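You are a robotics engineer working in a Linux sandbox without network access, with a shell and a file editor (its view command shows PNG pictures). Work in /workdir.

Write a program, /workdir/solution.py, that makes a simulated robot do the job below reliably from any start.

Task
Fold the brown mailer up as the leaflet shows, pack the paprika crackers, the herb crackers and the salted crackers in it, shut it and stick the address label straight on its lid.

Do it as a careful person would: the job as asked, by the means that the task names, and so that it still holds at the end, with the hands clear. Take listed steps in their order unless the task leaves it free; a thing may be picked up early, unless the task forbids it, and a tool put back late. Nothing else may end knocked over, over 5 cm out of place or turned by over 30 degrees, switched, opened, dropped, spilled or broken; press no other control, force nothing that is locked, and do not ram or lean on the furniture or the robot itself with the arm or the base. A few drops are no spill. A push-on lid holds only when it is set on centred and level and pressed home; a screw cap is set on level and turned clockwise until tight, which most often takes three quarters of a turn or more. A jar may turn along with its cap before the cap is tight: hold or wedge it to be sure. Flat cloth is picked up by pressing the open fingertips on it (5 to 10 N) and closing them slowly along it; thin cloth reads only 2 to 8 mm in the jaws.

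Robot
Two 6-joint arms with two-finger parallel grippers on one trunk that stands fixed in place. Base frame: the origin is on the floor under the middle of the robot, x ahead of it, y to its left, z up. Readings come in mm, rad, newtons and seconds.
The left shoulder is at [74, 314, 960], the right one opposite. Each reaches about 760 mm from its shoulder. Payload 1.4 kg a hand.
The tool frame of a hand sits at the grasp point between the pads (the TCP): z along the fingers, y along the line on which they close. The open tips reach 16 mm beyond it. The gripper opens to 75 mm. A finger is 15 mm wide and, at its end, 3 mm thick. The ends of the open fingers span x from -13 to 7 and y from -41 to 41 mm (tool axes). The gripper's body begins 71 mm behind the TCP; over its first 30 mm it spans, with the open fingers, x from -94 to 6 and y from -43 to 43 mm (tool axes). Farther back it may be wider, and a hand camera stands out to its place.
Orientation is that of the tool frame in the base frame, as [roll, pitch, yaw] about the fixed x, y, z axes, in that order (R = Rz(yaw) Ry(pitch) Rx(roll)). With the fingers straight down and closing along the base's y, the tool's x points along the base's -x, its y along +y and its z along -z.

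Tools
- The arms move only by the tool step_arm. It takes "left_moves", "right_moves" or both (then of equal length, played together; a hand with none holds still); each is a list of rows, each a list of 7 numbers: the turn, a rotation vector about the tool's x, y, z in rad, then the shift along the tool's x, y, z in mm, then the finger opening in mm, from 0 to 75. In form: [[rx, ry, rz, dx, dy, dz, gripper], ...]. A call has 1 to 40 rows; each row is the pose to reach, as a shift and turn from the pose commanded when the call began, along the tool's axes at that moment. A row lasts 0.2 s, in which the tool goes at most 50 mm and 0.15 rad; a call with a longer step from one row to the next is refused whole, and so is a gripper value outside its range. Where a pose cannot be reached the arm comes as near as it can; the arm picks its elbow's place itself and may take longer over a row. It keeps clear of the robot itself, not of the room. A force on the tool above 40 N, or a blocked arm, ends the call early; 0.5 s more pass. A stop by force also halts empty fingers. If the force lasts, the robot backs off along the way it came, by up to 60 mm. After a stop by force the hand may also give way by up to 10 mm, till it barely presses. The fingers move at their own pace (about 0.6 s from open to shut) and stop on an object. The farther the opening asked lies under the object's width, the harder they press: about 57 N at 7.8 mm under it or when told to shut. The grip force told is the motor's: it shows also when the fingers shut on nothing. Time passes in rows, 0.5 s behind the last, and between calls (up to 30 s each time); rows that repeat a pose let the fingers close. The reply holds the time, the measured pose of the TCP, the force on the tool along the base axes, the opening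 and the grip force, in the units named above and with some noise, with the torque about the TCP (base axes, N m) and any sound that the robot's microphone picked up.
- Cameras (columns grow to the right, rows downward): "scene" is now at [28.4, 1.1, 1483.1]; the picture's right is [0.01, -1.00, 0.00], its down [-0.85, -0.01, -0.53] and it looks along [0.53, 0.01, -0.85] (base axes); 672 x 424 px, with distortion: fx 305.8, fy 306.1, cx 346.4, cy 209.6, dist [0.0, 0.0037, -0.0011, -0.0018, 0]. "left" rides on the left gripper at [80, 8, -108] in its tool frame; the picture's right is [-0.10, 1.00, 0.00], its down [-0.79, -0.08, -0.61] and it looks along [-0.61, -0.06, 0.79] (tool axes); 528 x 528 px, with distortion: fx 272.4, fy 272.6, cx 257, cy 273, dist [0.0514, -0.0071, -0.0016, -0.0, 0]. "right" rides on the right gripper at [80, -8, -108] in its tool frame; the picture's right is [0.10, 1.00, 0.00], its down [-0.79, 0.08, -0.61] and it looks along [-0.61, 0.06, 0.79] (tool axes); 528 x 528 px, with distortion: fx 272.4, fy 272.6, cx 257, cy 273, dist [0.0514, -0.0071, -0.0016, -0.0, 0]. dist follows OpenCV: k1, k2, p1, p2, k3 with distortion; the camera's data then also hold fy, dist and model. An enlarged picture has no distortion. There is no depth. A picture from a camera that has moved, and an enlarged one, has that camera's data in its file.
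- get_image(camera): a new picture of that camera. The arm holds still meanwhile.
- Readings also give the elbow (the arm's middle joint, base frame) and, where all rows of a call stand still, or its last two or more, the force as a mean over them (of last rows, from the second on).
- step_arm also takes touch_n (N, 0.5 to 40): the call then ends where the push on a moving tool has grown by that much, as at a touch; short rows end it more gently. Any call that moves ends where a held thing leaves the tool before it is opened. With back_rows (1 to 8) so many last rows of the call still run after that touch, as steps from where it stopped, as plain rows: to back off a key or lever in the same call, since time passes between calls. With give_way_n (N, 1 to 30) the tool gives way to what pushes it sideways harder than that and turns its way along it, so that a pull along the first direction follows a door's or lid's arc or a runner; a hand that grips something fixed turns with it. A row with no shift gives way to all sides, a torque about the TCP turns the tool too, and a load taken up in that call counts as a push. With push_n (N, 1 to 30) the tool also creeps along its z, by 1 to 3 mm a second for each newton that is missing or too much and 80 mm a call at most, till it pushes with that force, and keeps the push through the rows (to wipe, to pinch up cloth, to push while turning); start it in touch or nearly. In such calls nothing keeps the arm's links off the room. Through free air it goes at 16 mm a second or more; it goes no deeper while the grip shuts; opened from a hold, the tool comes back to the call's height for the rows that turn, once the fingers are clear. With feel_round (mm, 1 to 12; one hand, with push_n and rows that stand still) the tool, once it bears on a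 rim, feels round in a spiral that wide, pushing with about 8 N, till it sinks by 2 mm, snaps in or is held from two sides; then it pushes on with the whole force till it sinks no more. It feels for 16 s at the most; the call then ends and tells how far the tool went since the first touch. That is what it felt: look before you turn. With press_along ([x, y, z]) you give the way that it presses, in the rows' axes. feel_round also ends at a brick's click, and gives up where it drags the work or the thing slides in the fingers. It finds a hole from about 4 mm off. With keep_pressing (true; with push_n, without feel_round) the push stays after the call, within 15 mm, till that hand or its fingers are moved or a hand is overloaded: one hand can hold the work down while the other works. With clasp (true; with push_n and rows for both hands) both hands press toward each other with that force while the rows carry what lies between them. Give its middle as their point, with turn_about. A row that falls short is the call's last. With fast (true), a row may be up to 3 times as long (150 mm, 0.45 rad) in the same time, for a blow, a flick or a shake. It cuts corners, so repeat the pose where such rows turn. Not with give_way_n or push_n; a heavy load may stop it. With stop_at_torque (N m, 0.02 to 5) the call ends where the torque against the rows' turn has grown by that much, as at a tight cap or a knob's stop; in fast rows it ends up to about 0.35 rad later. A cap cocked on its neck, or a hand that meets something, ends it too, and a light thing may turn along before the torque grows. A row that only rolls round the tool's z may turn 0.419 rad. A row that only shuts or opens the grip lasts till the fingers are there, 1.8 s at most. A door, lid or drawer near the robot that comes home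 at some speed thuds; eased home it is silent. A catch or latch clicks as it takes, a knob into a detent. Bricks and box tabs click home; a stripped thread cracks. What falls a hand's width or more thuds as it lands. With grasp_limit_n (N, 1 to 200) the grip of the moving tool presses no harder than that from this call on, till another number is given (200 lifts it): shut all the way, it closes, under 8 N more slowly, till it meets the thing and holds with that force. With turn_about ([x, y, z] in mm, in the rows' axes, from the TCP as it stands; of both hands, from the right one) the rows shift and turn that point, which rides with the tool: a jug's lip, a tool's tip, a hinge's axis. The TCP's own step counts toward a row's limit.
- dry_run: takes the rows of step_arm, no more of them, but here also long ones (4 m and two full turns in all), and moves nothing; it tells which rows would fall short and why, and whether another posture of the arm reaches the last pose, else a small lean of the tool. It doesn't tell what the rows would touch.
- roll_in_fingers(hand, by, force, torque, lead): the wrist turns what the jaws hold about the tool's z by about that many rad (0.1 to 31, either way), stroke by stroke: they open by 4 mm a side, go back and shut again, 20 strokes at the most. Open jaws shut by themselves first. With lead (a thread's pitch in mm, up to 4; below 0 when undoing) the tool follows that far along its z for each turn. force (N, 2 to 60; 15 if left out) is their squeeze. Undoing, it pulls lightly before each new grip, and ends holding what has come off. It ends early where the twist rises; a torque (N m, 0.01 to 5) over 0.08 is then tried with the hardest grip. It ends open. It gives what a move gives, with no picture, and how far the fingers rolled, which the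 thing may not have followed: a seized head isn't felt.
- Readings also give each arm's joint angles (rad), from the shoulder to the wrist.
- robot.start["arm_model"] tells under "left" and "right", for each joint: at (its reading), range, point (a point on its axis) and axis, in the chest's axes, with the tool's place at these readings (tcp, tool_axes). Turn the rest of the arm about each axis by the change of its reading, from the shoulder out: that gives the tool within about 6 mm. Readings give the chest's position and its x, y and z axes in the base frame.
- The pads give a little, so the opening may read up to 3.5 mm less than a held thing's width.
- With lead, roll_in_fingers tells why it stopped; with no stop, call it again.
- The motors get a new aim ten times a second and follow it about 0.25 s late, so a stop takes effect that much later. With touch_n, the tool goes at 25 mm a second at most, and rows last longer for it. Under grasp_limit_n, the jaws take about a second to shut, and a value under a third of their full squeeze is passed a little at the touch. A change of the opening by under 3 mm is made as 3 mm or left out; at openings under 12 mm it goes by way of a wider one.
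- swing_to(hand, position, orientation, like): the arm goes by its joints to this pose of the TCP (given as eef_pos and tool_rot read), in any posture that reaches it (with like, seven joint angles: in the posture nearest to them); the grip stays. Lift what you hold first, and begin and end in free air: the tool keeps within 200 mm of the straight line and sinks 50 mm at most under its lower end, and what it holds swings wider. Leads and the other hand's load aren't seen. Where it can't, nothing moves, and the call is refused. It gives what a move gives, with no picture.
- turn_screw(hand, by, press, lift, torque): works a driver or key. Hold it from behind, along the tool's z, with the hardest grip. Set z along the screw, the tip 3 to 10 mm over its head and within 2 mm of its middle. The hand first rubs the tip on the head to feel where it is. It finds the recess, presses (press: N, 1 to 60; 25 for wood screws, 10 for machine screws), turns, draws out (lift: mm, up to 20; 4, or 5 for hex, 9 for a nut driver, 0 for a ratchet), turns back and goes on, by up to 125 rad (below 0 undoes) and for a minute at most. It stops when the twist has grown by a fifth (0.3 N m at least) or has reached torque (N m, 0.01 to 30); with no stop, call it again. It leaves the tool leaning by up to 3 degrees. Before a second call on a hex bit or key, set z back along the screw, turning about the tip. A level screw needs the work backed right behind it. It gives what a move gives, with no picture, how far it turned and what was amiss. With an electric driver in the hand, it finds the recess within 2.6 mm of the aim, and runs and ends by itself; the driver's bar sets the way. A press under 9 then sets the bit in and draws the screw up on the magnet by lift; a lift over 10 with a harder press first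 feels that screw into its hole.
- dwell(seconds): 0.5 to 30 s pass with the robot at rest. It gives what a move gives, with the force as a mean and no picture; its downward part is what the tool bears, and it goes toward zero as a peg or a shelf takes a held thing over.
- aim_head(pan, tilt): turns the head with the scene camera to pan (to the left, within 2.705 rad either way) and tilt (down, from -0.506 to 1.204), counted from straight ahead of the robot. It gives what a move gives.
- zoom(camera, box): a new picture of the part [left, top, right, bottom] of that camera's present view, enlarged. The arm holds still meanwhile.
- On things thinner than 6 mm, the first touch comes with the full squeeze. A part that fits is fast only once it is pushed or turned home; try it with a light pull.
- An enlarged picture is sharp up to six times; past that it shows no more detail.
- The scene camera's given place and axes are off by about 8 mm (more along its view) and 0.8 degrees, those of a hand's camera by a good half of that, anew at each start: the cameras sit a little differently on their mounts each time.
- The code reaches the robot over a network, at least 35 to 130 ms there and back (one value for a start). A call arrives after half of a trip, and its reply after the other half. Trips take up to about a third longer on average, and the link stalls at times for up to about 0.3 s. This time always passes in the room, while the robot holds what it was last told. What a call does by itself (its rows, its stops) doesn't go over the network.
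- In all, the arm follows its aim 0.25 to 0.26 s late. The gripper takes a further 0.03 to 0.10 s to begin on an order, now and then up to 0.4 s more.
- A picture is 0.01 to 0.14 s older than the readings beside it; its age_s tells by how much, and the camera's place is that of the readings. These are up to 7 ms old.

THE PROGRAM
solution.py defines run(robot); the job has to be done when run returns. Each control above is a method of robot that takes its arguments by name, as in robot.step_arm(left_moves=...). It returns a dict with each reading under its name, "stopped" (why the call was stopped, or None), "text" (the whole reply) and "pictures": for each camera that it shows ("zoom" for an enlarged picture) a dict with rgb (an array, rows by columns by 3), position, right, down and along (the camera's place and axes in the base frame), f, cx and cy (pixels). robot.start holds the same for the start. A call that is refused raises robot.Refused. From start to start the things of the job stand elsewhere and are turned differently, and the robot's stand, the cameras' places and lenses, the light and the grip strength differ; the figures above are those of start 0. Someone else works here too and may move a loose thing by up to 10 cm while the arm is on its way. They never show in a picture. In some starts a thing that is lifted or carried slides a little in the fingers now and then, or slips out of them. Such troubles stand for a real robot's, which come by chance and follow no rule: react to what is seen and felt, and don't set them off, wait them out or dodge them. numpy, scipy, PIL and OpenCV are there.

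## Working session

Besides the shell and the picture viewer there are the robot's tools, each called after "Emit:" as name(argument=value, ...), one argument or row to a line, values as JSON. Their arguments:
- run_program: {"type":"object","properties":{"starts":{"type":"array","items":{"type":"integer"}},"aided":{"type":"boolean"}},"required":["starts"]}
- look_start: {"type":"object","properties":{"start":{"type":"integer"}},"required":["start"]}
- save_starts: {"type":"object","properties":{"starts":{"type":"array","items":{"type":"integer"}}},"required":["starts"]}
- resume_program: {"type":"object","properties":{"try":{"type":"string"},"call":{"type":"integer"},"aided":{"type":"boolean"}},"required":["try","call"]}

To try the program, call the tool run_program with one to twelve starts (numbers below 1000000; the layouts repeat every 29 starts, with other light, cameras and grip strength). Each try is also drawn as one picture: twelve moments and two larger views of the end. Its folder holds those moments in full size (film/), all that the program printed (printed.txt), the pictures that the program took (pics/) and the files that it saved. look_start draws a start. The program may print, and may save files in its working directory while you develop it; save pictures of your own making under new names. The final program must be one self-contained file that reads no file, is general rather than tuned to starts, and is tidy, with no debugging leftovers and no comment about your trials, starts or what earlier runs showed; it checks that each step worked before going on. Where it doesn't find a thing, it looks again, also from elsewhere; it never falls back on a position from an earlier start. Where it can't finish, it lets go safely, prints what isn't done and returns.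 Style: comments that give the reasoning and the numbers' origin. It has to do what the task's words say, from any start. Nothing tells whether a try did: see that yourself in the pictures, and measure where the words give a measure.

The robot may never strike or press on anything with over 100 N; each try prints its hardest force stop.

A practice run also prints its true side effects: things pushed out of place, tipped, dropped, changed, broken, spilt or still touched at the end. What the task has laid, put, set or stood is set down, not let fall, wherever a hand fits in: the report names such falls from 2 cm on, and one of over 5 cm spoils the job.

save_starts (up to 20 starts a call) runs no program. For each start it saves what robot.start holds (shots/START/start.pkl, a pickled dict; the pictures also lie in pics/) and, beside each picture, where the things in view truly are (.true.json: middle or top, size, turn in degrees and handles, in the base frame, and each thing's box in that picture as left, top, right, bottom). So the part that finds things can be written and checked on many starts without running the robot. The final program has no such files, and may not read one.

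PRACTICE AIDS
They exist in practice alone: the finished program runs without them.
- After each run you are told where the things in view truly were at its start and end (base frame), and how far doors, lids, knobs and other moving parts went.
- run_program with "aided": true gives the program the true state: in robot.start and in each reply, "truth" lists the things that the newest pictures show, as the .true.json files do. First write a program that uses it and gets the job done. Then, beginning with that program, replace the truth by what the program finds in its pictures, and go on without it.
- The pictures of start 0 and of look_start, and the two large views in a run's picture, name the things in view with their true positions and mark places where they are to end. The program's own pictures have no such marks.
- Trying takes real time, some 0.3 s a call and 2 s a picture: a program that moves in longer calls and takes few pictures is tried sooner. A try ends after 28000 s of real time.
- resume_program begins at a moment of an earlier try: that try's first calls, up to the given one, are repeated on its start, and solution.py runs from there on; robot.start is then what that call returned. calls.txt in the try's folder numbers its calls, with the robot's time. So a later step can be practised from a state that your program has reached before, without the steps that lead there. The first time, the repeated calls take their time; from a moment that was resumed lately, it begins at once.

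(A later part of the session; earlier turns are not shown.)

```bash
cd /workdir; ls; ls runs | tail -20; wc -l m/*.py; cat mk.sh
```

```text
cache
cache.py
cal1.py
cal2.py
calout.pkl
cals.pkl
dbg.py
dump.py
e1.py
e2.py
e3.py
ed.py
ev.py
ev.sh
f1.txt
f2.txt
fake.py
fake2.py
fixes.pkl
id1.py
id2.py
id3.py
kin.py
ld.py
lg.sh
log.txt
m
m_081
m_083
m_084
m_085
m_085pre
m_087
m_089
m_092
mk.sh
mont.py
ov.py
pics
pr.py
probe.py
q1.py
q10.py
q11.py
q12.py
q13.py
q14.py
q2.py
q3.py
q4.py
q5.py
q6.py
q7.py
q8.py
q9.py
rect.py
rep.py
runs
s1.py
s10.py
s11.py
s12.py
s13.py
s2.py
s3.py
s4.py
s5.py
s6.py
s7.py
s8.py
s9.py
seg.sh
sh.sh
shots
sol_092.py
solution.py
src
start0
t1.py
t10.py
t11.py
t12.py
t13.py
t14.py
t14b.py
t15.py
t2.py
t3.py
t4.py
t5.py
t6.py
t7.py
t8.py
t9.py
tr.py
vw.py
090_start23
090_start24
090_start25
090_start26
091_start15
091_start17
091_start19
091_start26
092_start116
092_start117
092_start118
092_start119
092_start120
092_start121
092_start122
092_start123
092_start124
092_start125
092_start27
092_start28
   228 m/a_geom.py
    99 m/b_mailer.py
   382 m/c_motion.py
   167 m/d_vision.py
   176 m/e_calib.py
   141 m/f_plan.py
   257 m/g_walls.py
   273 m/h_sides.py
   393 m/i_pack.py
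   198 m/j_track.py
   332 m/k_job.py
    29 m/x_collect.py
   176 m/x_dev.py
  2851 total
# usage: bash mk.sh "dict(...)"  -> dev build; no argument -> final build
cd /workdir
if [ -z "$1" ]; then cat m/[a-w]_*.py > solution.py; else (cat m/[a-w]_*.py; echo "CFG=$1"; cat m/x_dev.py) > solution.py; fi
python3 -c "exec(open('solution.py').read())" && wc -l solution.py
```

```bash
cd /workdir; cat m/k_job.py
```

```text
# ------------------------------------------------------------------ the job

BOXES = ('paprika', 'herb', 'salted')
HEAD_TILT = 1.03  # rad; shows the table from its edge to the leaflet


class Job(Hands):
    """The hands, and what the cameras have told about the room and the mailer."""

    def __init__(self, robot):
        super().__init__(robot)
        self.scene = None  # the scene camera's whole picture, as last taken
        self.scene_shift, self.scene_turn, self.eyes = np.zeros(3), np.eye(3), None  # calibrated
        self.lead = 'left'  # the hand that begins
        self.rolled, self.packed = set(), {}
        self.tucked = self.closed = self.labelled = False
        self.label_hold = LABEL_HOLDS[0]
        self.progress = 0  # how many steps are done

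    def corrected(self, picture):
        view = View(picture)
        view.P, view.R = view.P + self.scene_shift, self.scene_turn @ view.R
        return view

    def overview(self):
        self.scene = self.corrected(self.robot.get_image(camera='scene')['pictures']['scene'])
        return self.scene

    def zoom_on(self, points, margin=0):
        """An enlarged scene picture that shows these points of the room."""
        pixels = self.scene.project(np.vstack([points + shift for shift in grid((-margin, margin), (-margin, margin), 0)]))
        size = self.scene.size
        half = size * np.clip((np.ptp(pixels, axis=0) / size).max(), 1 / 6, 1) / 2  # sharp up to six times
        middle = np.clip((pixels.min(0) + pixels.max(0)) / 2, half, size - half)
        box = np.r_[middle - half, middle + half].tolist()
        return self.corrected(self.robot.zoom(camera='scene', box=box)['pictures']['zoom'])

    def find_blank(self):
        for pan in (0, 0.35, -0.35):
            self.robot.aim_head(pan=pan, tilt=HEAD_TILT)
            place = find_blank(self.overview(), self.table_z)
            if place is not None:
                return place
        raise Trouble('the flat mailer is not to be seen')

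    def survey(self):
        """Find everything, and calibrate the arms and cameras on the blank."""
        for hand in sorted(SIDE, key=lambda hand: -SIDE[hand] * self.reply[hand + '_eef_pos'][1]):
            self.swing(hand, park_joints(SIDE[hand]))
        self.scene_shift, self.scene_turn = np.zeros(3), np.eye(3)
        self.place = self.find_blank()
        self.find_things()
        before = self.zoom_on(self.card() @ self.axes.T + self.origin, 35)
        mounts = {hand: camera_mount(self.robot.start, hand) for hand in SIDE}
        shots, drags = {hand: [] for hand in SIDE}, {hand: [] for hand in SIDE}
        for hand in SIDE:
            for q in viewpoints(self, hand, View(self.robot.start['pictures'][hand]), mounts[hand], 11):
                rows = self.transit_rows(hand, self.waypoint(hand, q, 75))
                self.play({hand: rows + rows[-1:]})
                shots[hand].append(View(self.robot.get_image(camera=hand)['pictures'][hand]))
                drags[hand].append(rows[-1].drag)
            self.move(hand)
        after = find_blank(self.overview(), self.table_z)
        if after is None or norm(after - self.place) > 8:
            raise Trouble('the blank was moved during the calibration')
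        fit = Calibration(self.place, mounts, before, shots, {hand: np.array(drags[hand]) for hand in SIDE})
        if not fit.solve():
            raise Trouble('the calibration does not fit')
        self.scene_shift, self.scene_turn, self.place, self.table_z = fit.room(fit.x)
        self.eyes = {hand: fit.arm(hand, fit.x)[4:] for hand in SIDE}
        for hand, arm in self.arms.items():
            arm.offset, arm.sag, arm.shift, arm.tilt = fit.arm(hand, fit.x)[:4]
            arm.rest_at(arm.row.command, arm.row.opening)
        self.overview()
        self.find_things()
        self.lead = choose_lead(self)

    def find_things(self):
        """The table's edge, and the obstacles on it. The leaflet stands at least 50 mm behind the blank."""
        self.edge_x = find_table_edge(self.scene, self.table_z)
        if self.edge_x is None:
            raise Trouble("the table's edge is not to be seen")
        behind = (self.card() @ self.axes.T + self.origin)[:, 0].max() + 45
        self.things['leaflet'] = Block(np.array([behind + 100, self.place[1], self.table_z + 150]), np.eye(3),
                                       np.array([100, 240, 150]))
        self.locate_tray()
        self.locate_feeder(find_feeder(self.scene, self.table_z, self.edge_x))

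    def locate_tray(self):
        place = find_tray(self.scene, self.table_z, self.edge_x)
        if place is not None:
            self.things['tray'] = Block(np.array([*place[:2], self.table_z + TRAY[2] / 2]), rot(Z, place[2]), TRAY / 2)

    def locate_feeder(self, label):
        if label is not None:
            axes, length = rot(Z, label[2]), LABEL[0] / 2 + FEEDER_BEHIND + FEEDER[0] / 2
            centre = np.array([*label[:2], self.table_z + FEEDER[2] / 2]) + axes[:, 0] * (length - LABEL[0]) / 2
            self.things['feeder'] = Block(centre, axes, np.array([length, *FEEDER[1:]]) / 2)

    @property
    def belief(self):
        return np.r_[self.place, list(self.angles.values())]

    def sight_of(self, state, margin=35):
        card = card_points(dict(zip(PANELS, state[3:])))
        return Sight(self.zoom_on(card @ rot(Z, state[2]).T + [*state[:2], self.table_z], margin), self)

    def loose_panels(self):
        """A rolled side fixes its own panels and both walls."""
        return [name for name in ORDER[1:] if not any(
            name in ('front', 'back') or name.startswith(side) and 'wing' not in name for side in self.rolled)]

    def look(self, *doubtful):
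        """Update the mailer's place and folds; the doubtful folds may well be other than thought."""
        trust = {name: 12 if name in doubtful else 60 for name in ['base'] * ('base' in doubtful) + self.loose_panels()}
        sight = self.sight_of(self.belief)
        state = sight.fit(self.belief, trust)
        for margin in (130, 400):
            if sight.share_seen(state) > 0.78:
                break
            # It is not where it was thought: search ever more of the table, with the largest panel at any angle.
            wide, name = self.sight_of(self.belief, margin), 'lid' if self.rolled else 'back'
            states = self.belief[None]
            for _ in range(2):
                states = wide.search(states[0], name, np.r_[self.angles[name], 0:91:10])
                states = states[np.argsort(-wide.scores(states))]
            states = np.array([state] + [wide.fit(guess, trust) for guess in states[:2]])
            state = states[wide.scores(states).argmax()]
            sight = self.sight_of(state)
            state = sight.fit(state, trust)
        if sight.share_seen(state) < 0.6:
            raise Trouble('the mailer is not to be made out')
        self.place = state[:3]
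        self.angles.update(zip(PANELS, state[3:]))

    def look_afresh(self):
        self.look(*ORDER[1:])

    def stays_put(self):
        """Whether the mailer is still where it was last seen; an arm may hide much of it."""
        sight = self.sight_of(self.belief)
        state = sight.refine(self.belief, self.loose_panels(), (20, 12, 6, 3))
        return np.abs(state[:3] - self.place).max() < 6 and sight.share_seen(state) > 0.5

    def expect_grip(self, hand, low=1.3, high=4.5):
        if not low < self.width(hand) < high:
            raise Trouble(f'the {hand} hand has not got what it should hold')

    def expect_at(self, hand, within):
        if self.miss(hand) > within:
            raise Trouble(f'the {hand} hand has not got where it should be')

    def hears_click(self):
        """Whether something has clicked since this was last asked."""
        heard, self.heard = self.heard, ''
        return 'click' in heard

    def find_box(self, name, packed=False):
        """x, y, height of the underside and turn of a cracker box, or None. It is sought first where it should be."""
        tray = self.things.get('tray')
        areas = [(self.place[:2], (100, 115))] * packed + ([(tray.centre[:2], (170, 170))] if tray else [])
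        areas += [((self.edge_x + x, y), (150, 170)) for x in (120, 360) for y in (300, 60, 540, -180)]
        for middle, half in areas:
            view = self.zoom_on(np.r_[middle, self.table_z][None], max(half))
            place = find_crackers(view, name, self.table_z + TRAY[2], self.edge_x, middle=middle, half=half)
            if place is not None:
                on_tray = tray and block_gap(np.r_[place[:2], tray.centre[2]], tray) < 0
                inside = (np.abs((place - self.place) @ self.axes)[:2] < (WALL_X, SIDE_Y)).all()
                floor = TRAY[2] - CRACKERS[2] if on_tray else CARD * inside
                return np.array([*place[:2], self.table_z + floor, place[2]])
        return None

    def hand_view(self, hand):
        view = View(self.robot.get_image(camera=hand)['pictures'][hand])
        P, R = self.arms[hand].pose(self.true_joints(hand))
        view.P, view.R = P + R @ self.eyes[hand][0], R @ self.eyes[hand][1]
        return view

    def find_box_below(self, name, box):
        """The box again, from the hand that hovers over it. If no camera sees it, the hand itself hides it."""
        place = find_crackers(self.hand_view(PACKER), name, box[2] + CRACKERS[2], self.edge_x, middle=box, half=(80, 80))
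        if place is not None:
            return np.array([*place[:2], box[2], place[2]])
        seen = self.find_box(name)
        return box if seen is None or norm(seen[:2] - box[:2]) < 25 else seen

    def check_packed(self):
        """A box that is seen to lie away from its slot would be in the lid's way; it has to be packed anew."""
        self.look()
        for name, slot in list(self.packed.items()):
            box = self.find_box(name, packed=True)
            if box is not None:
                x, y, _ = (box[:3] - self.origin) @ self.axes
                if abs(x - 4) > 14 or abs(y - slot) > 16 or abs(sin(box[3] - self.place[2])) > sin(18):
                    del self.packed[name]

    def slits_show(self):
        """From the head, a half-open lid has nearly the outline of a shut one. But only beside a shut one
        a slit runs all along either side wall; it is under a third as bright as the lid."""
        view = self.zoom_on(self.card() @ self.axes.T + self.origin, 35)
        x, y = np.mgrid[-45:46:5, 76:94:0.5]
        points = np.stack([np.dstack([x, s * y, np.full_like(x, LID_TOP)]) for s in SIDE.values()])
        light = np.stack([sample(view.logs().mean(-1), view.project(side @ self.axes.T + self.origin)) for side in points])
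        darker = light[..., y[0] < 83].min(-1) - light[..., y[0] > 85].min(-1)
        return np.percentile(darker, 20, axis=1).min() > 0.5

    def find_label(self):
        rough = find_feeder(self.overview(), self.table_z, self.edge_x)
        if rough is not None:
            height = self.table_z + FEEDER[2]
            view = self.zoom_on(np.r_[rough[:2], height][None], 70)
            place, share = fit_rectangle(view, view.logs().mean(-1), rough, LABEL, height * Z)
            if share > 0.6:
                self.locate_feeder(place)
                return place
        raise Trouble('the label is not to be seen')

    def label_ahead(self, hand, place):
        """Whether the hand's own camera sees the label at this place; from the head, the hand hides it."""
        view = self.hand_view(hand)
        seen, share = fit_rectangle(view, view.logs().mean(-1), place, LABEL, (self.table_z + FEEDER[2]) * Z)
        return share > 0.4 and norm(seen[:2] - place[:2]) < 6

    def label_in_jaws(self, hand):
        """How far the label sits from where the jaws took it: along, across, and turned."""
        way, axes = self.waypoint(hand, self.true_joints(hand), 0), self.axes @ rot(Y, LABEL_TILT + 1)
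        middle = self.origin + self.axes @ way.P + (BITE - 12) * axes[:, 0]  # it droops, and so looks 12 mm nearer
        view = self.zoom_on(middle[None], 90)
        place, share = fit_rectangle(view, view.logs().min(-1), np.zeros(3), LABEL, middle, axes, 14)
        return place if share > 0.4 else None

    def find_label_on_lid(self):
        spot = self.origin + self.axes @ LABEL_SPOT
        view = self.zoom_on(spot[None], 80)
        place, share = fit_rectangle(view, view.logs().min(-1), np.r_[spot[:2], self.place[2]], LABEL, spot[2] * Z, reach=15)
        inside = cover(centred(*LABEL - 10)) @ rot(Z, place[2]).T + [*place[:2], spot[2]]
        red, _, blue = sample(view.logs(), view.project(inside[None]))[0].T
        return place if share > 0.5 and np.median(red - blue) < 0.35 else None  # the card's is about 0.65

    def release(self):
        for hand in SIDE:
            if self.holds[hand]:
                let_go(self, hand, 40, 70)
                self.move(hand)

    def back_off(self, hand):
        """Unload the hand, open jaws that may hold something, and leave along the fingers' line or else upward."""
        arm, width = self.arms[hand], self.width(hand)
        opening = min(75, width + 24) if width > 1.3 else arm.row.opening
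        for ways in ([at()], [at(opening=opening)] * 3):
            with suppress(Trouble):
                self.go({hand: ways})
        try:
            self.go({hand: [drawn_back(self.aim(hand), 70)]}, 20)
        except Trouble:
            self.go({hand: [shifted(self.aim(hand), 70 * Z)]}, 20)

    def recover(self):
        """Back the working hand off, then the one that holds the mailer; park both and look at what there is."""
        for hand in sorted(SIDE, key=lambda hand: bool(self.holds[hand])):
            arm = self.arms[hand]
            if arm.burden and arm.burden.name in BOXES and not BOX_WIDTH[0] < self.width(hand) < BOX_WIDTH[1]:
                arm.burden = None
            with suppress(Trouble):
                if self.holds[hand] == 'lid and wing':
                    (drop_lid if self.angles['lid'] > 15 else leave_lid)(self, hand)
                elif not arm.burden and not arm.parked:
                    self.back_off(hand)
                self.move(hand)
            self.holds[hand] = None
        self.angles['base'] = 0
        self.park()
        self.look_afresh()

    def finish(self):
        """Leave the hands empty and clear; what is still carried goes back to where it was taken."""
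        for hand, arm in self.arms.items():
            if arm.burden:
                way = self.waypoint(hand, arm.burden.taken_at, 0)
                self.move(hand, shifted(way, 60 * Z))
                self.go({hand: [way]}, 10)
                arm.burden = None
                let_go(self, hand, 62, 70)
        self.release()
        self.park()

    def steps(self):
        """The leaflet's steps: name, work, and how to tell that it is done. Within a step, the sides
        are taken in the order that needs the fewest handovers."""
        a, one, two = self.angles, self.lead, other(self.lead)
        steps = [('survey the table', type(self).survey, self.eyes is not None),
                 ('raise the back wall', partial(raise_back, hand=one), a['back'] > 52),
                 ('raise the front wall', partial(raise_front, hand=one), a['front'] > 65)]
        steps += [(f'fold the {hand} ears in', partial(fold_ears, hand=hand),
                   min(a[hand + ' front ear'], a[hand + ' back ear']) > EAR_IN) for hand in (one, two)]
        raised = sum(a[hand + ' outer'] >= FLAP_UP for hand in SIDE)
        steps += [(f'raise side wall {k + 1}', raise_flap, raised > k) for k in range(2)]
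        steps += [(f'roll side wall {k + 1} over', roll_side, len(self.rolled) > k) for k in range(2)]
        steps += [(f'pack cracker box {k + 1}', pack_one, len(self.packed) > k) for k in range(len(BOXES))]
        flaps = self.tucked and a['tuck'] > 38 and min(a['left wing'], a['right wing']) > 75
        return steps + [("fold the lid's flaps", prepare_lid, flaps), ('shut the lid', shut, self.closed),
                        ('stick the label on', put_label_on, self.labelled)]


def attempt(name, work, *args):
    """Whatever goes wrong, the program has to go on, if only to let go safely."""
    try:
        work(*args)
    except Exception as trouble:
        print(f'{name}: {trouble}')
        return False
    return True


def work_through(job, tries=4):
    left = tries
    while left and job.progress < len(job.steps()):
        name, work, _ = job.steps()[job.progress]
        if not attempt(name, work, job):
            attempt('back off', job.recover)
        if job.steps()[job.progress][2]:
            job.progress, left = job.progress + 1, tries
        else:
            left -= 1
    attempt('clear the hands', job.finish)


def run(robot):
    job = Job(robot)
    work_through(job)
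    undone = [name for name, _, _ in job.steps()[job.progress:]]
    print('Not done: ' + ', '.join(undone) if undone else 'The mailer is packed, shut and labelled.')
```

```bash
cd /workdir; cat m/g_walls.py m/h_sides.py
```

```text
# ------------------------------------------------------------------ grips

OVERHANG_AT = 45.0  # the table's edge lies this far in front of the base's middle when the blank is see-sawed
FRONT_HELD = 85.0  # short of upright, so that the front ears swing clear of the base


def wall_axes(end, angle):
    """Crease point, direction up the wall and inward normal of the front (-1) or the back (1) wall."""
    return (np.array([end * WALL_X, 0, CARD / 2]), np.array([end * cos(angle), 0, sin(angle)]),
            np.array([-end * sin(angle), 0, cos(angle)]))


def wall_grip(hand, end, angle, y=45, lean=30, height=30):
    """Over a wall's top edge, the hand leaning to its own side."""
    s = SIDE[hand]
    crease, up, inward = wall_axes(end, angle)
    return at(crease + s * y * Y + height * up, frame(-cos(lean) * up - s * sin(lean) * Y, s * inward), 0)


def lid_grip(hand, panel, angles, up, y, slant, off=0):
    """On the lid or one of its flaps, `up` from the lid's crease; the fingers slant from that direction to the side."""
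    s = SIDE[hand]
    R, t = folded({'back': 90, **angles})[panel]
    return at(R @ [LID_X + up, s * y, off] + t, frame(R @ [-cos(slant), -s * sin(slant), 0], -s * R[:, 2]), 0)


def approach(job, hand, way):
    """Come near the mailer. Unless a hand holds it, someone may have moved it meanwhile."""
    job.move(hand, way)
    if not any(job.holds.values()) and not job.stays_put():
        job.move(hand)
        job.look()
        job.move(hand, way)


def take(job, hand, way, panel, opening=36, back=50, limits=()):
    """Come along the fingers' line with open jaws and grip a panel."""
    approach(job, hand, drawn_back(way, back, opening))
    job.go({hand: [opened(way, opening)] + [way] * 3}, 15)
    job.expect_grip(hand, *limits)
    job.holds[hand] = panel


def let_go(job, hand, opening=30, back=50):
    way = job.aim(hand)
    job.go({hand: [way] + [opened(way, opening)] * 2 + [drawn_back(way, back, opening)]}, 20)
    job.holds[hand] = None


def bear(job, hand, newtons=10):
    """The mailer weighs 0.6 N; it only stays put while a hand bears down on it."""
    job.go({hand: pressing(None, newtons)})


def bring(job, work):
    """Carry the mailer, by the hand that holds it, to where some work goes best."""
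    place = best_place(job, work)[0]
    if np.abs(place - job.place).max() > 1:
        job.carry(next(hand for hand in SIDE if job.holds[hand]), place)


def bring_and(job, work):
    bring(job, work)
    work(job)


def take_front(job, hand):
    job.look('front')
    front = job.angles['front']
    tilt = np.clip(front, 82, 95)  # a hand in line with a wall that leans out would come too near the trunk
    take(job, hand, shifted(wall_grip(hand, -1, tilt), 45 * (cos(tilt) - cos(front)) * X), 'front', 44)
    job.angles['front'] = 89 if job.rolled else FRONT_HELD  # a rolled side has fixed it
    job.go({hand: [wall_grip(hand, -1, job.angles['front'])]}, 10)


def hold_front(job, hand):
    """Have this hand hold the front wall, taking over from the other one if need be."""
    def take_over(job):
        let_go(job, other(hand))
        job.move(other(hand))
        take_front(job, hand)
    if 'front' not in job.holds.values():
        job.release()
        lack = {h: best_place(job, lambda job: take_front(job, h), job.place[None])[1] for h in SIDE}
        take_front(job, hand if lack[hand] < lack[other(hand)] + 100 else other(hand))
    if not job.holds[hand]:
        bring_and(job, take_over)


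# ------------------------------------------------------------------ front and back walls

def wing_grip(hand, back, droop, slant=75):
    """On a lid wing with the back wall at an angle; `droop` keeps the hand's body above the card's plane."""
    return lid_grip(hand, hand + ' wing', {'back': back, hand + ' wing': droop}, 56, 100, slant)


def push_out(job, hand):
    """No finger gets under flat card, so both hands push the blank by its side flaps till it overhangs the table."""
    def behind(x, z, force=(0, 0, 0)):
        return {h: [at([x, s * 188, z], rot(Y, -12) @ DOWN, 0, force)] for h, s in SIDE.items()}
    x = max(job.edge_x + OVERHANG_AT, 292)  # any nearer, and the trunk is in the way
    if job.place[0] < x + 8:
        return
    places = grid(x, job.place[1] + np.array([-0.2, 0, 0.2]) * (job.place[0] - x), np.arange(-12, 13, 4))
    place = best_place(job, lambda job: grip_blank(job, hand), places)[0]
    for h, ways in behind(70, 50).items():
        job.move(h, ways[0])
    if not job.stays_put():
        raise Trouble('the blank has been moved')
    job.go(behind(70, 12))
    job.go(behind(70, 1, -2 * Z), 3)
    job.go(behind(60, 1, (-1.5, 0, -2)), 4)
    job.place = place
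    job.go(behind(60, 1, (-1.5, 0, -2)), 12)
    job.go(behind(68, 15))
    job.go(behind(75, 60))


def grip_blank(job, hand):
    """One hand see-saws the overhang, which lifts the lid's end; the other grips a wing there."""
    helper, s = other(hand), SIDE[hand]
    point, axis = job.edge_line
    finger = at([-98, -s * 30, CARD], rot(Y, 22) @ rot(X, s * 15) @ rot(Z, s * 90) @ DOWN, 0)

    def seesaw(by):
        return at(turned(finger, rot(axis, -by), point).P, force=-1.2 * Z)
    grip = turned(wing_grip(hand, 0, 28), rot(axis, -22), point)
    job.move(hand, drawn_back(grip, 60, 60))
    job.move(helper, shifted(finger, 40 * Z))
    job.go({helper: [shifted(finger, 8 * Z)]}, 15)
    job.go({helper: [finger, seesaw(11), seesaw(21)]}, 5)
    job.go({hand: [opened(grip, 60)] + [grip] * 3}, 20)
    job.expect_grip(hand)
    job.holds[hand] = hand + ' wing'
    job.go({helper: [at(seesaw(15).P + 15 * Z), shifted(finger, 60 * Z)]}, 20)


def dangling(way, pitch):
    """With the blank's front edge on the table and its far end lifted."""
    return turned(way, rot(Y, -pitch), -114 * X)


def lid_fork(hand, back, droop, force=1.4, opening=24, up=66, y=70):
    """Open jaws round the lid's edge: they push it without fighting the crease's own path."""
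    crease, along, inward = wall_axes(1, back)
    P = crease + (LID_X - WALL_X + up) * along + SIDE[hand] * y * Y + (opening - CARD) / 2 * inward
    slant = 75 - 0.3 * max(0, back - 90)  # past upright, the wrist needs the fingers to point more downward
    return at(P, wing_grip(hand, back, droop, slant).R, opening, force * inward)


def crease_back(job, hand):
    """The helper presses the base down while the wing is raised, and the back wall's crease gives way."""
    helper, s = other(hand), SIDE[hand]
    finger = at([0, -s * 25, 3], rot(Y, -18) @ rot(X, s * 25) @ rot(Z, s * 90) @ DOWN, 0)
    job.go({hand: [dangling(wing_grip(hand, 0, 28), 15)]})
    job.move(helper, shifted(finger, 80 * Z))
    job.go({helper: [shifted(finger, 38 * Z)]}, 15)
    job.go({helper: [at(dangling(finger, pitch).P, force=-f * Z)
                     for pitch, f in ((12, 1), (8, 3), (4, 4), (0, 5), (0, 9), (0, 13))],
            hand: [loaded(dangling(wing_grip(hand, back, 28), pitch), f * wall_axes(1, back)[2], -0.08 * f * Y)
                   for pitch, back, f in ((15, 0, 0), (10, 10, 1), (5, 21, 1), (0, 33, 1))]}, 10)
    job.angles.update({'back': 24, 'lid': 8, hand + ' wing': 28})
    job.look()
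    grip = job.aim(hand)
    job.go({hand: [loaded(turned(grip, rot(Y, 33 - back), wall_axes(1, 0)[0]), f * wall_axes(1, back)[2], -0.08 * f * Y)
                   for back, f in ((50, 1.5), (70, 1.5), (92, 1.5), (65, 0.5), (44, 0))]})
    # Only where the wall stays up by itself may the jaws open, or the lid would drop out of them.
    job.go({hand: [lid_fork(hand, 40, 22, 0, y=88), lid_fork(hand, 40, 18, 0)]}, 12)
    job.holds[hand] = None
    job.angles.update({'back': 44, 'lid': 2, hand + ' wing': 12})
    job.go({helper: [job.aim(helper), shifted(finger, 20 * Z)]})


def overfold_back(job, hand):
    """The lid sweeps over the base, so the helper holds the side flap down instead."""
    helper, s = other(hand), SIDE[hand]
    flap = at([-12, -s * 197, 3], rot(X, s * 24) @ rot(Z, s * 78) @ DOWN, 64)
    job.move(helper, shifted(flap, 25 * Z))
    job.go({helper: [shifted(flap, 8 * Z)]})
    job.go({helper: pressing(flap.P, 15)}, 4)
    job.go({hand: [lid_fork(hand, *way, up=76) for way in ((65, 15, 0.7), (90, 5), (115, -3), (141, -8))]})
    job.go({hand: [lid_fork(hand, 115, -3, 0.7), lid_fork(hand, 90, 8, 0.3), lid_fork(hand, 61, 20, 0, 36, y=105)]})
    job.go({helper: [flap, shifted(flap, 50 * Z)], hand: [drawn_back(job.aim(hand), 55)]}, 20)
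    job.angles.update({'back': 61, 'lid': 0})


def place_for_back(job, hand):
    return best_place(job, lambda job: (crease_back(job, hand), overfold_back(job, hand)))


def choose_lead(job):
    """The hand that raises the back wall: the far one has more room at the lid, unless something cramps its helper."""
    return min(SIDE, key=lambda hand: place_for_back(job, hand)[1] + 3 * SIDE[hand] * job.place[1])


def raise_back(job, hand):
    job.release()
    job.park()
    job.look_afresh()
    if job.angles['back'] < 15:
        push_out(job, hand)
        job.look()
        if job.place[0] > max(job.edge_x + OVERHANG_AT, 292) + 15:
            raise Trouble('the blank does not overhang the table')
        grip_blank(job, hand)
        lifted = shifted(dangling(wing_grip(hand, 0, 28), 13), 28 * Z)  # or the table's edge catches in the blank's slits
        job.go({hand: [lifted]})
        job.carry(hand, place_for_back(job, hand)[0], lifted)
        job.expect_at(hand, 18)
        crease_back(job, hand)
    else:
        fork = lid_fork(hand, job.angles['back'], 22, 0, 44)
        fork = shifted(fork, -20 * wall_axes(1, job.angles['back'])[2])
        job.move(hand, drawn_back(fork, 90))
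        job.go({hand: [fork]}, 20)
    overfold_back(job, hand)
    job.look('back')


def front_grip(hand, front, pitch=0):
    return turned(wall_grip(hand, -1, front, 60, 38), rot(Y, pitch), WALL_X * X)


def lift_front(job, hand):
    """Pushing the creased back wall down by its wing tips the base up, and the other hand can grip the front wall."""
    helper, back = other(hand), job.angles['back']
    job.go({hand: [loaded(wing_grip(hand, *way), -Z) for way in ((back - 15, 25), (back - 41, 28))]})
    job.angles.update({'base': 35, 'back': back - 6, hand + ' wing': 28})
    job.look('base')
    # The hand stands at 20 degrees to the flat wall, as its wrist cannot turn further.
    take(job, helper, shifted(front_grip(helper, 20, job.angles['base']), -12 * wall_axes(-1, 56)[2]), 'front', 56, 60)
    let_go(job, hand, 24, 70)
    job.move(hand)
    job.go({helper: [loaded(front_grip(helper, *way), moment=0.2 * Y) for way in ((30, 30), (45, 20), (62, 10), (80, 0))]},
           20)
    job.angles.update({'base': 0, 'front': 80, 'back': back - 6, hand + ' wing': 12})


def overfold_front(job, hand):
    """Card takes its set over some seconds; folded this far, the wall stays at over 70 degrees."""
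    ways = [loaded(front_grip(hand, front), -2.5 * Z, 0.2 * Y) for front in np.linspace(90, 130, 5)]
    job.go({hand: ways + ways[-1:] * 14})
    job.go({hand: [front_grip(hand, 105), wall_grip(hand, -1, FRONT_HELD, 60, 38)]})
    job.angles['front'] = FRONT_HELD


def raise_front(job, hand):
    if job.angles['front'] < 25:
        job.release()
        take(job, hand, wing_grip(hand, job.angles['back'], 20), hand + ' wing', back=60)
        bring_and(job, lambda job: lift_front(job, hand))
    else:
        hold_front(job, other(hand))
    bring_and(job, lambda job: overfold_front(job, other(hand)))
    job.look('back')


# ------------------------------------------------------------------ ears and side walls

EAR_IN = 58.0  # an ear that rests this far in is swept the rest of the way by its side wall
FLAP_UP = 17.0  # under a side flap that rests this high, a finger gets without help


def push_ear(job, hand, ear):
    """A fingertip sweeps the ear to 155 degrees, from where it springs back to about 78."""
    s, x = SIDE[hand], 74.5 if 'back' in ear else -74.5
    flat = ['base', ear] + [f'{h} {part}' for h in SIDE for part in ('outer', 'top', 'inner')
                            if job.angles[h + ' outer'] < 10]

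    def station(angle, behind=5, aside=(0, 0, 0)):
        angles = {**job.angles, ear: angle}
        R, t = folded(angles)[ear]
        P = np.maximum(R @ [x, s * 133, -behind] + t, [-np.inf, -np.inf, 15]) + aside
        return P, np.vstack([card_points(angles, flat), (COVER[ear] + 10 * Z) @ R.T + t])
    ways = route(job, hand, [station(0, 26, (0, s * 40, 40)), station(0, 24)]
                 + [station(angle) for angle in (0, 25, 50, 75, 100, 120, 140, 155, 130, 100)]
                 + [station(85, 18), station(85, 18, (0, s * 30, 30))])
    job.move(hand, ways[0])
    job.go({hand: ways[1:10]}, 12)
    job.go({hand: ways[10:]}, 20)
    job.angles[ear] = 76


def fold_ears(job, hand):
    def typical_poses(job):
        for x, y, z, toward, tilt, spin in ((80, 173, 60, 80, 40, 10), (75, 133, 20, 80, 45, 10), (35, 70, 25, 135, 55, 25),
                                            (-70, 133, 20, 120, 55, -80), (-30, 65, 20, 85, 55, -90)):
            job.move(hand, at([x, s * y, z], leaning(s * toward, tilt, s * spin), 0))
    s, ears = SIDE[hand], (hand + ' back ear', hand + ' front ear')
    hold_front(job, other(hand))
    bring(job, typical_poses)
    bear(job, other(hand))
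    for ear in ears:
        job.look(*ears)
        if job.angles[ear] < EAR_IN:
            push_ear(job, hand, ear)
    job.move(hand)
    job.look(*ears)


def flap_point(s, angle, behind=3):
    """Just outside a side flap that stands at this angle, 102 mm from its crease."""
    return np.array([0, s * (SIDE_Y + 102 * cos(angle) + behind * sin(angle)),
                     CARD / 2 + 102 * sin(angle) - behind * cos(angle)])


def lift_flap(job, hand):
    """The holder rolls the mailer so that a fingertip gets under the side flap, which then creases it."""
    s, holder = SIDE[hand], other(hand)
    level, R = wall_grip(holder, -1, 78), rot(X, -s * 48) @ rot(Y, -15) @ DOWN
    job.go({holder: [level]})  # leaning out, the wall lifts its ear, which would else wedge the flap down
    job.angles['front'] = 78
    job.look()
    job.move(hand, at([0, s * 250, 80], R, 0))
    job.go({holder: [turned(level, rot(X, s * 11), -s * 110 * Y)]})
    job.go({hand: [at([0, s * y, z]) for y, z in ((242, 45), (232, 9), (198, 9))]}, 15)
    job.go({hand: [at(flap_point(s, angle, 5)) for angle in (15, 25, 35)],
            holder: [level, at(force=-3 * Z), at(force=-6 * Z)]}, 20)
    job.go({hand: [at(flap_point(s, angle, 5)) for angle in (45, 60, 75, 90, 98)]}, 15)
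    job.go({hand: [at(flap_point(s, angle, 5)) for angle in (85, 70, 55, 42)] + [at([0, s * 220, 85])]}, 25)
    job.go({holder: [wall_grip(holder, -1, FRONT_HELD)]})
    job.angles.update({hand + ' outer': 38, 'front': FRONT_HELD})


def easier_side(job, sides, work, holder):
    """The side on which work(job, side) has more room; a handover of the front wall counts a little against it."""
    def cost(side):
        def rehearsed(job):
            job.release()
            take_front(job, holder(side))
            work(job, side)
        return best_place(job, rehearsed)[1] + 40 * (job.holds[holder(side)] != 'front')
    return sides[0] if len(sides) == 1 else min(sides, key=cost)


def raise_flap(job):
    hand = easier_side(job, [hand for hand in SIDE if job.angles[hand + ' outer'] < FLAP_UP], lift_flap, other)
    hold_front(job, other(hand))
    bring_and(job, lambda job: lift_flap(job, hand))
    job.move(hand)
    job.look(hand + ' outer')


def straddle(s, P, tilt, opening, force=(0, 0, 0), lean=30):
    """Jaws across a side wall, the inner fingertip at P."""
    R = rot(X, -s * tilt) @ rot(Y, -lean) @ DOWN
    return at(P + R[:, 1] * s * opening / 2 - 5 * X, R, opening, force)


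def inner_point(s, angle, x=0, up=45):
    """On the inner wall, as it rolls over the top of the upright outer one."""
    return np.array([x, s * (96 - up * sin(angle) + 3 * cos(angle)), 60 + up * cos(angle) + 3 * sin(angle)])


def inward_and_down(s, angle):
    return -2.5 * np.array([0, s * cos(angle), sin(angle)])


def stand_flap_up(job, hand):
    """Push the flap upright; the jaws open on the way, for the outer finger will back the wall."""
    s = SIDE[hand]

    def push(angle, tilt, opening):
        return straddle(s, flap_point(s, angle), tilt, opening, lean=15 + min(angle, 90) / 6)
    job.move(hand, shifted(push(18, 42, 0), [0, s * 28, 45]))
    job.go({hand: [shifted(push(18, 42, 0), [0, s * 24, 14]), push(18, 42, 0)]}, 20)
    job.go({hand: [push(*stage) for stage in ((34, 42, 0), (50, 40, 0), (62, 35, 14), (70, 35, 28), (78, 35, 42),
                                              (86, 35, 56), (92, 35, 56))]}, 15)


def fold_top(job, hand):
    s = SIDE[hand]
    job.go({hand: [straddle(s, inner_point(s, angle), 35 - angle / 4, 56, inward_and_down(s, angle))
                   for angle in (15, 30, 45, 60, 75, 90, 100)]}, 10)


def fold_top_and_front(job, hand):
    """While the inner finger folds the top, the outer one goes round to the front wall and keeps it upright:
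    the ear of a leaning wall stands up into the fold and jams it."""
    s = SIDE[hand]

    def tips(angle, x, up, outer, aside, push=0):
        inner = inner_point(s, angle, x, up)
        span = np.multiply(outer, [1, s, 1]) - inner
        across, toward = unit(span), np.array([0.55, -s * aside, -0.8])
        opening = min(75, norm(span))
        return at(inner + across * opening / 2, frame(toward - across * (across @ toward), s * across), opening,
                  inward_and_down(s, angle) * min(1, angle / 30) + push * X)
    job.go({hand: [tips(*stage) for stage in ((6, -25, 38, (-62, 132, 68), 0.5), (14, -30, 34, (-86, 104, 62), 0.4),
                                              (26, -26, 32, (-86, 80, 52), 0.25))]}, 12)
    job.go({hand: [tips(*stage, 0.25, 0.7) for stage in ((34, -16, 32, (-70, 78, 47)), (40, -8, 32, (-56, 78, 47)))]}, 6)
    job.go({hand: [tips(angle, -8, up, (-56, 76, 45), 0.2, 0.7)
                   for angle, up in ((52, 33), (65, 35), (78, 37), (90, 39), (100, 40), (100, 40))]}, 8)
    job.go({hand: [tips(100, x, 43, outer, 0.15) for x, outer in (
        (-12, (-72, 84, 42)), (-18, (-70, 108, 42)), (-15, (-36, 121, 42)), (-5, (-5, 110, 45)))]}, 12)


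def curl_flap_up(job, hand):
    """A side that has sprung open again stays curled: the outer finger pushes it up, the inner one comes down on top."""
    s = SIDE[hand]

    def push(y, z, tilt, opening, inward, down=0):
        inner = np.array([0, s * (y - opening * cos(tilt)), z + opening * sin(tilt)])
        return straddle(s, inner, tilt, opening, (0, -s * inward, -down))
    job.move(hand, drawn_back(push(150, 40, 45, 62, 0), 45))
    job.go({hand: [push(*stage) for stage in (
        (150, 40, 45, 62, 0), (132, 36, 44, 62, 1), (116, 41, 40, 60, 2), (103, 45, 32, 56, 2.5),
        (100, 45, 20, 54, 2), (100, 45, 10, 52, 1, 2))]}, 10)


def fold_inner_down(job, hand):
    """The inner finger takes the inner wall down while the outer one holds the outer wall against it.
    The jaws get low before they narrow: squeezed higher up, the wall's edge wedges on the base."""
    s = SIDE[hand]
    job.go({hand: [straddle(s, np.array([0, s * y, z]), tilt, (outside - y) / cos(tilt), -newtons * Z)
                   for y, z, tilt, outside, newtons in (
                       (54, 46, 8, 106, 2), (59, 36, 5, 104, 2), (64, 26, 2, 103, 2), (68, 19, 0, 103, 2.5),
                       (70, 16, 0, 103, 3), (74, 16, 0, 102, 3), (78, 16, 0, 102, 2.5))]}, 5)


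def seat(job, hand):
    """Squeeze the double wall flat, then drag the inner wall down by friction till its tabs click into the base."""
    def pinch(z, opening, newtons=0):
        return at([-5, SIDE[hand] * 94, z], None, opening, -newtons * Z)
    try:
        for newtons in [16] + [19] * 5:  # a tight wall gives a little at each drag; from 20 N on the arm counts as blocked
            job.go({hand: [pinch(15, 0)] * 5 + [pinch(17, 7)] * 4})
            job.expect_grip(hand, 5, 24)
            if job.width(hand) > 14:  # wedged; a lower grip frees it
                job.go({hand: [pinch(15, 32)] * 2 + [pinch(12, 32, 4)] * 3 + [pinch(12, 24, 3)]})
                continue
            job.go({hand: [pinch(13, 7, 12)] * 3 + [pinch(10, 7, newtons)] * 4}, 3)
            if job.hears_click():
                return
            job.go({hand: [pinch(14, 7)] * 2 + [pinch(20, 15)] * 2})
        raise Trouble(f'the tabs of the {hand} side do not click')
    finally:  # on any other way out, a wall that springs open would hook the fingers
        job.go({hand: [pinch(14, 7)] * 2 + [pinch(14, 14)] * 2 + [pinch(14, 36)] * 2 + [pinch(85, 36)]})


def press_top(job, hand):
    """The wall's top still slopes; pressing on it sends the tabs right home. It is 7 mm wide, so press at two places."""
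    s = SIDE[hand]
    job.go({hand: [at([-10, s * 93, 80], rot(Y, -15) @ rot(Z, s * 45) @ DOWN, 0)]})
    for top in np.array([[-10, s * 93.5, 59], [-10, s * 90.5, 59]]):
        job.go({hand: [at(top + 9 * Z)] + pressing(top, 16) + [at(force=-16 * Z), at(top + 3 * Z), at(top + 9 * Z)]}, 4)
    job.go({hand: [shifted(job.aim(hand), 30 * Z)]}, 15)


def push_wing_back(job, hand):
    """The wing by which the blank was lifted stands forward, in the side flap's way, till it is bent back."""
    s = SIDE[hand]
    job.move(hand, straddle(s, np.array([20, s * 130, 122]), 42, 0))
    job.go({hand: [at([38, s * 126, 118]), at([70, s * 124, 118], force=X), at(force=X), at([25, s * 132, 122])]}, 10)
    job.angles[hand + ' wing'] = 2


def curled(job, hand):
    return job.angles[hand + ' top'] + job.angles[hand + ' inner'] > 50


def roll_over(job, hand):
    if hand == job.lead:
        push_wing_back(job, hand)
    if curled(job, hand):
        curl_flap_up(job, hand)
    else:
        stand_flap_up(job, hand)
        (fold_top if job.rolled else fold_top_and_front)(job, hand)
    job.hears_click()
    job.angles.update({hand + ' outer': 50, hand + ' top': 38, hand + ' inner': 63})  # as it springs open if let go
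    fold_inner_down(job, hand)
    seat(job, hand)
    job.angles.update({hand + ' ' + part: 90 for part in ('outer', 'top', 'inner', 'front ear', 'back ear')},
                      front=88, back=88)
    job.rolled.add(hand)
    press_top(job, hand)


def pull_lid_upright(job, hand):
    """Take the lid from its side; by it the hand holds the back wall up and the base down."""
    def grip(back, opening=0, force=(0, 0, 0)):
        R = wall_grip(hand, -1, 180 - np.clip(back, 78, 86), lean=50).R  # leaning back keeps the lid off the other hand
        return at(wall_grip(hand, 1, back, 72, height=120).P, R, opening, force)
    job.move(hand, drawn_back(grip(job.angles['back'], 70), 90))
    job.go({hand: [grip(job.angles['back'], 70), grip(72, 36)] + [grip(78)] * 3}, 15)
    job.expect_grip(hand)
    job.holds[hand] = 'lid'
    job.go({hand: [grip(back, 0, (-0.8, 0, -newtons)) for back, newtons in ((84, 2), (89, 4), (93, 6), (93, 9))]}, 8)
    job.angles['back'] = 89


def take_side(job, hand):
    take(job, hand, at([-8, SIDE[hand] * 95, 28], rot(Y, -25) @ DOWN, 0), 'side', 40, 60, (6.5, 13))


def roll_first(job, hand):
    bear(job, hand)
    job.look('back')
    pull_lid_upright(job, other(hand))
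    let_go(job, hand)
    job.angles['front'] = 74
    roll_over(job, hand)


def roll_second(job, hand):
    bear(job, other(hand))
    job.look()
    roll_over(job, hand)


def roll_side(job):
    """The ears only stay in the fold while both walls stand upright. Once one side is rolled, it keeps them so;
    before that, the other hand has to hold the back wall."""
    if not job.rolled:
        flat = [side for side in SIDE if not curled(job, side)]  # on a curled side no finger is free for the front wall
        hand = easier_side(job, flat or list(SIDE), roll_first, lambda side: side)
        hold_front(job, hand)
        return bring_and(job, lambda job: roll_first(job, hand))
    helper, = job.rolled
    hand = other(helper)
    if job.holds[helper] != 'side':
        job.look()
        take_side(job, helper)
    if job.holds[hand]:
        let_go(job, hand, 40, 80)
        job.move(hand)
    bring_and(job, lambda job: roll_second(job, hand))
```

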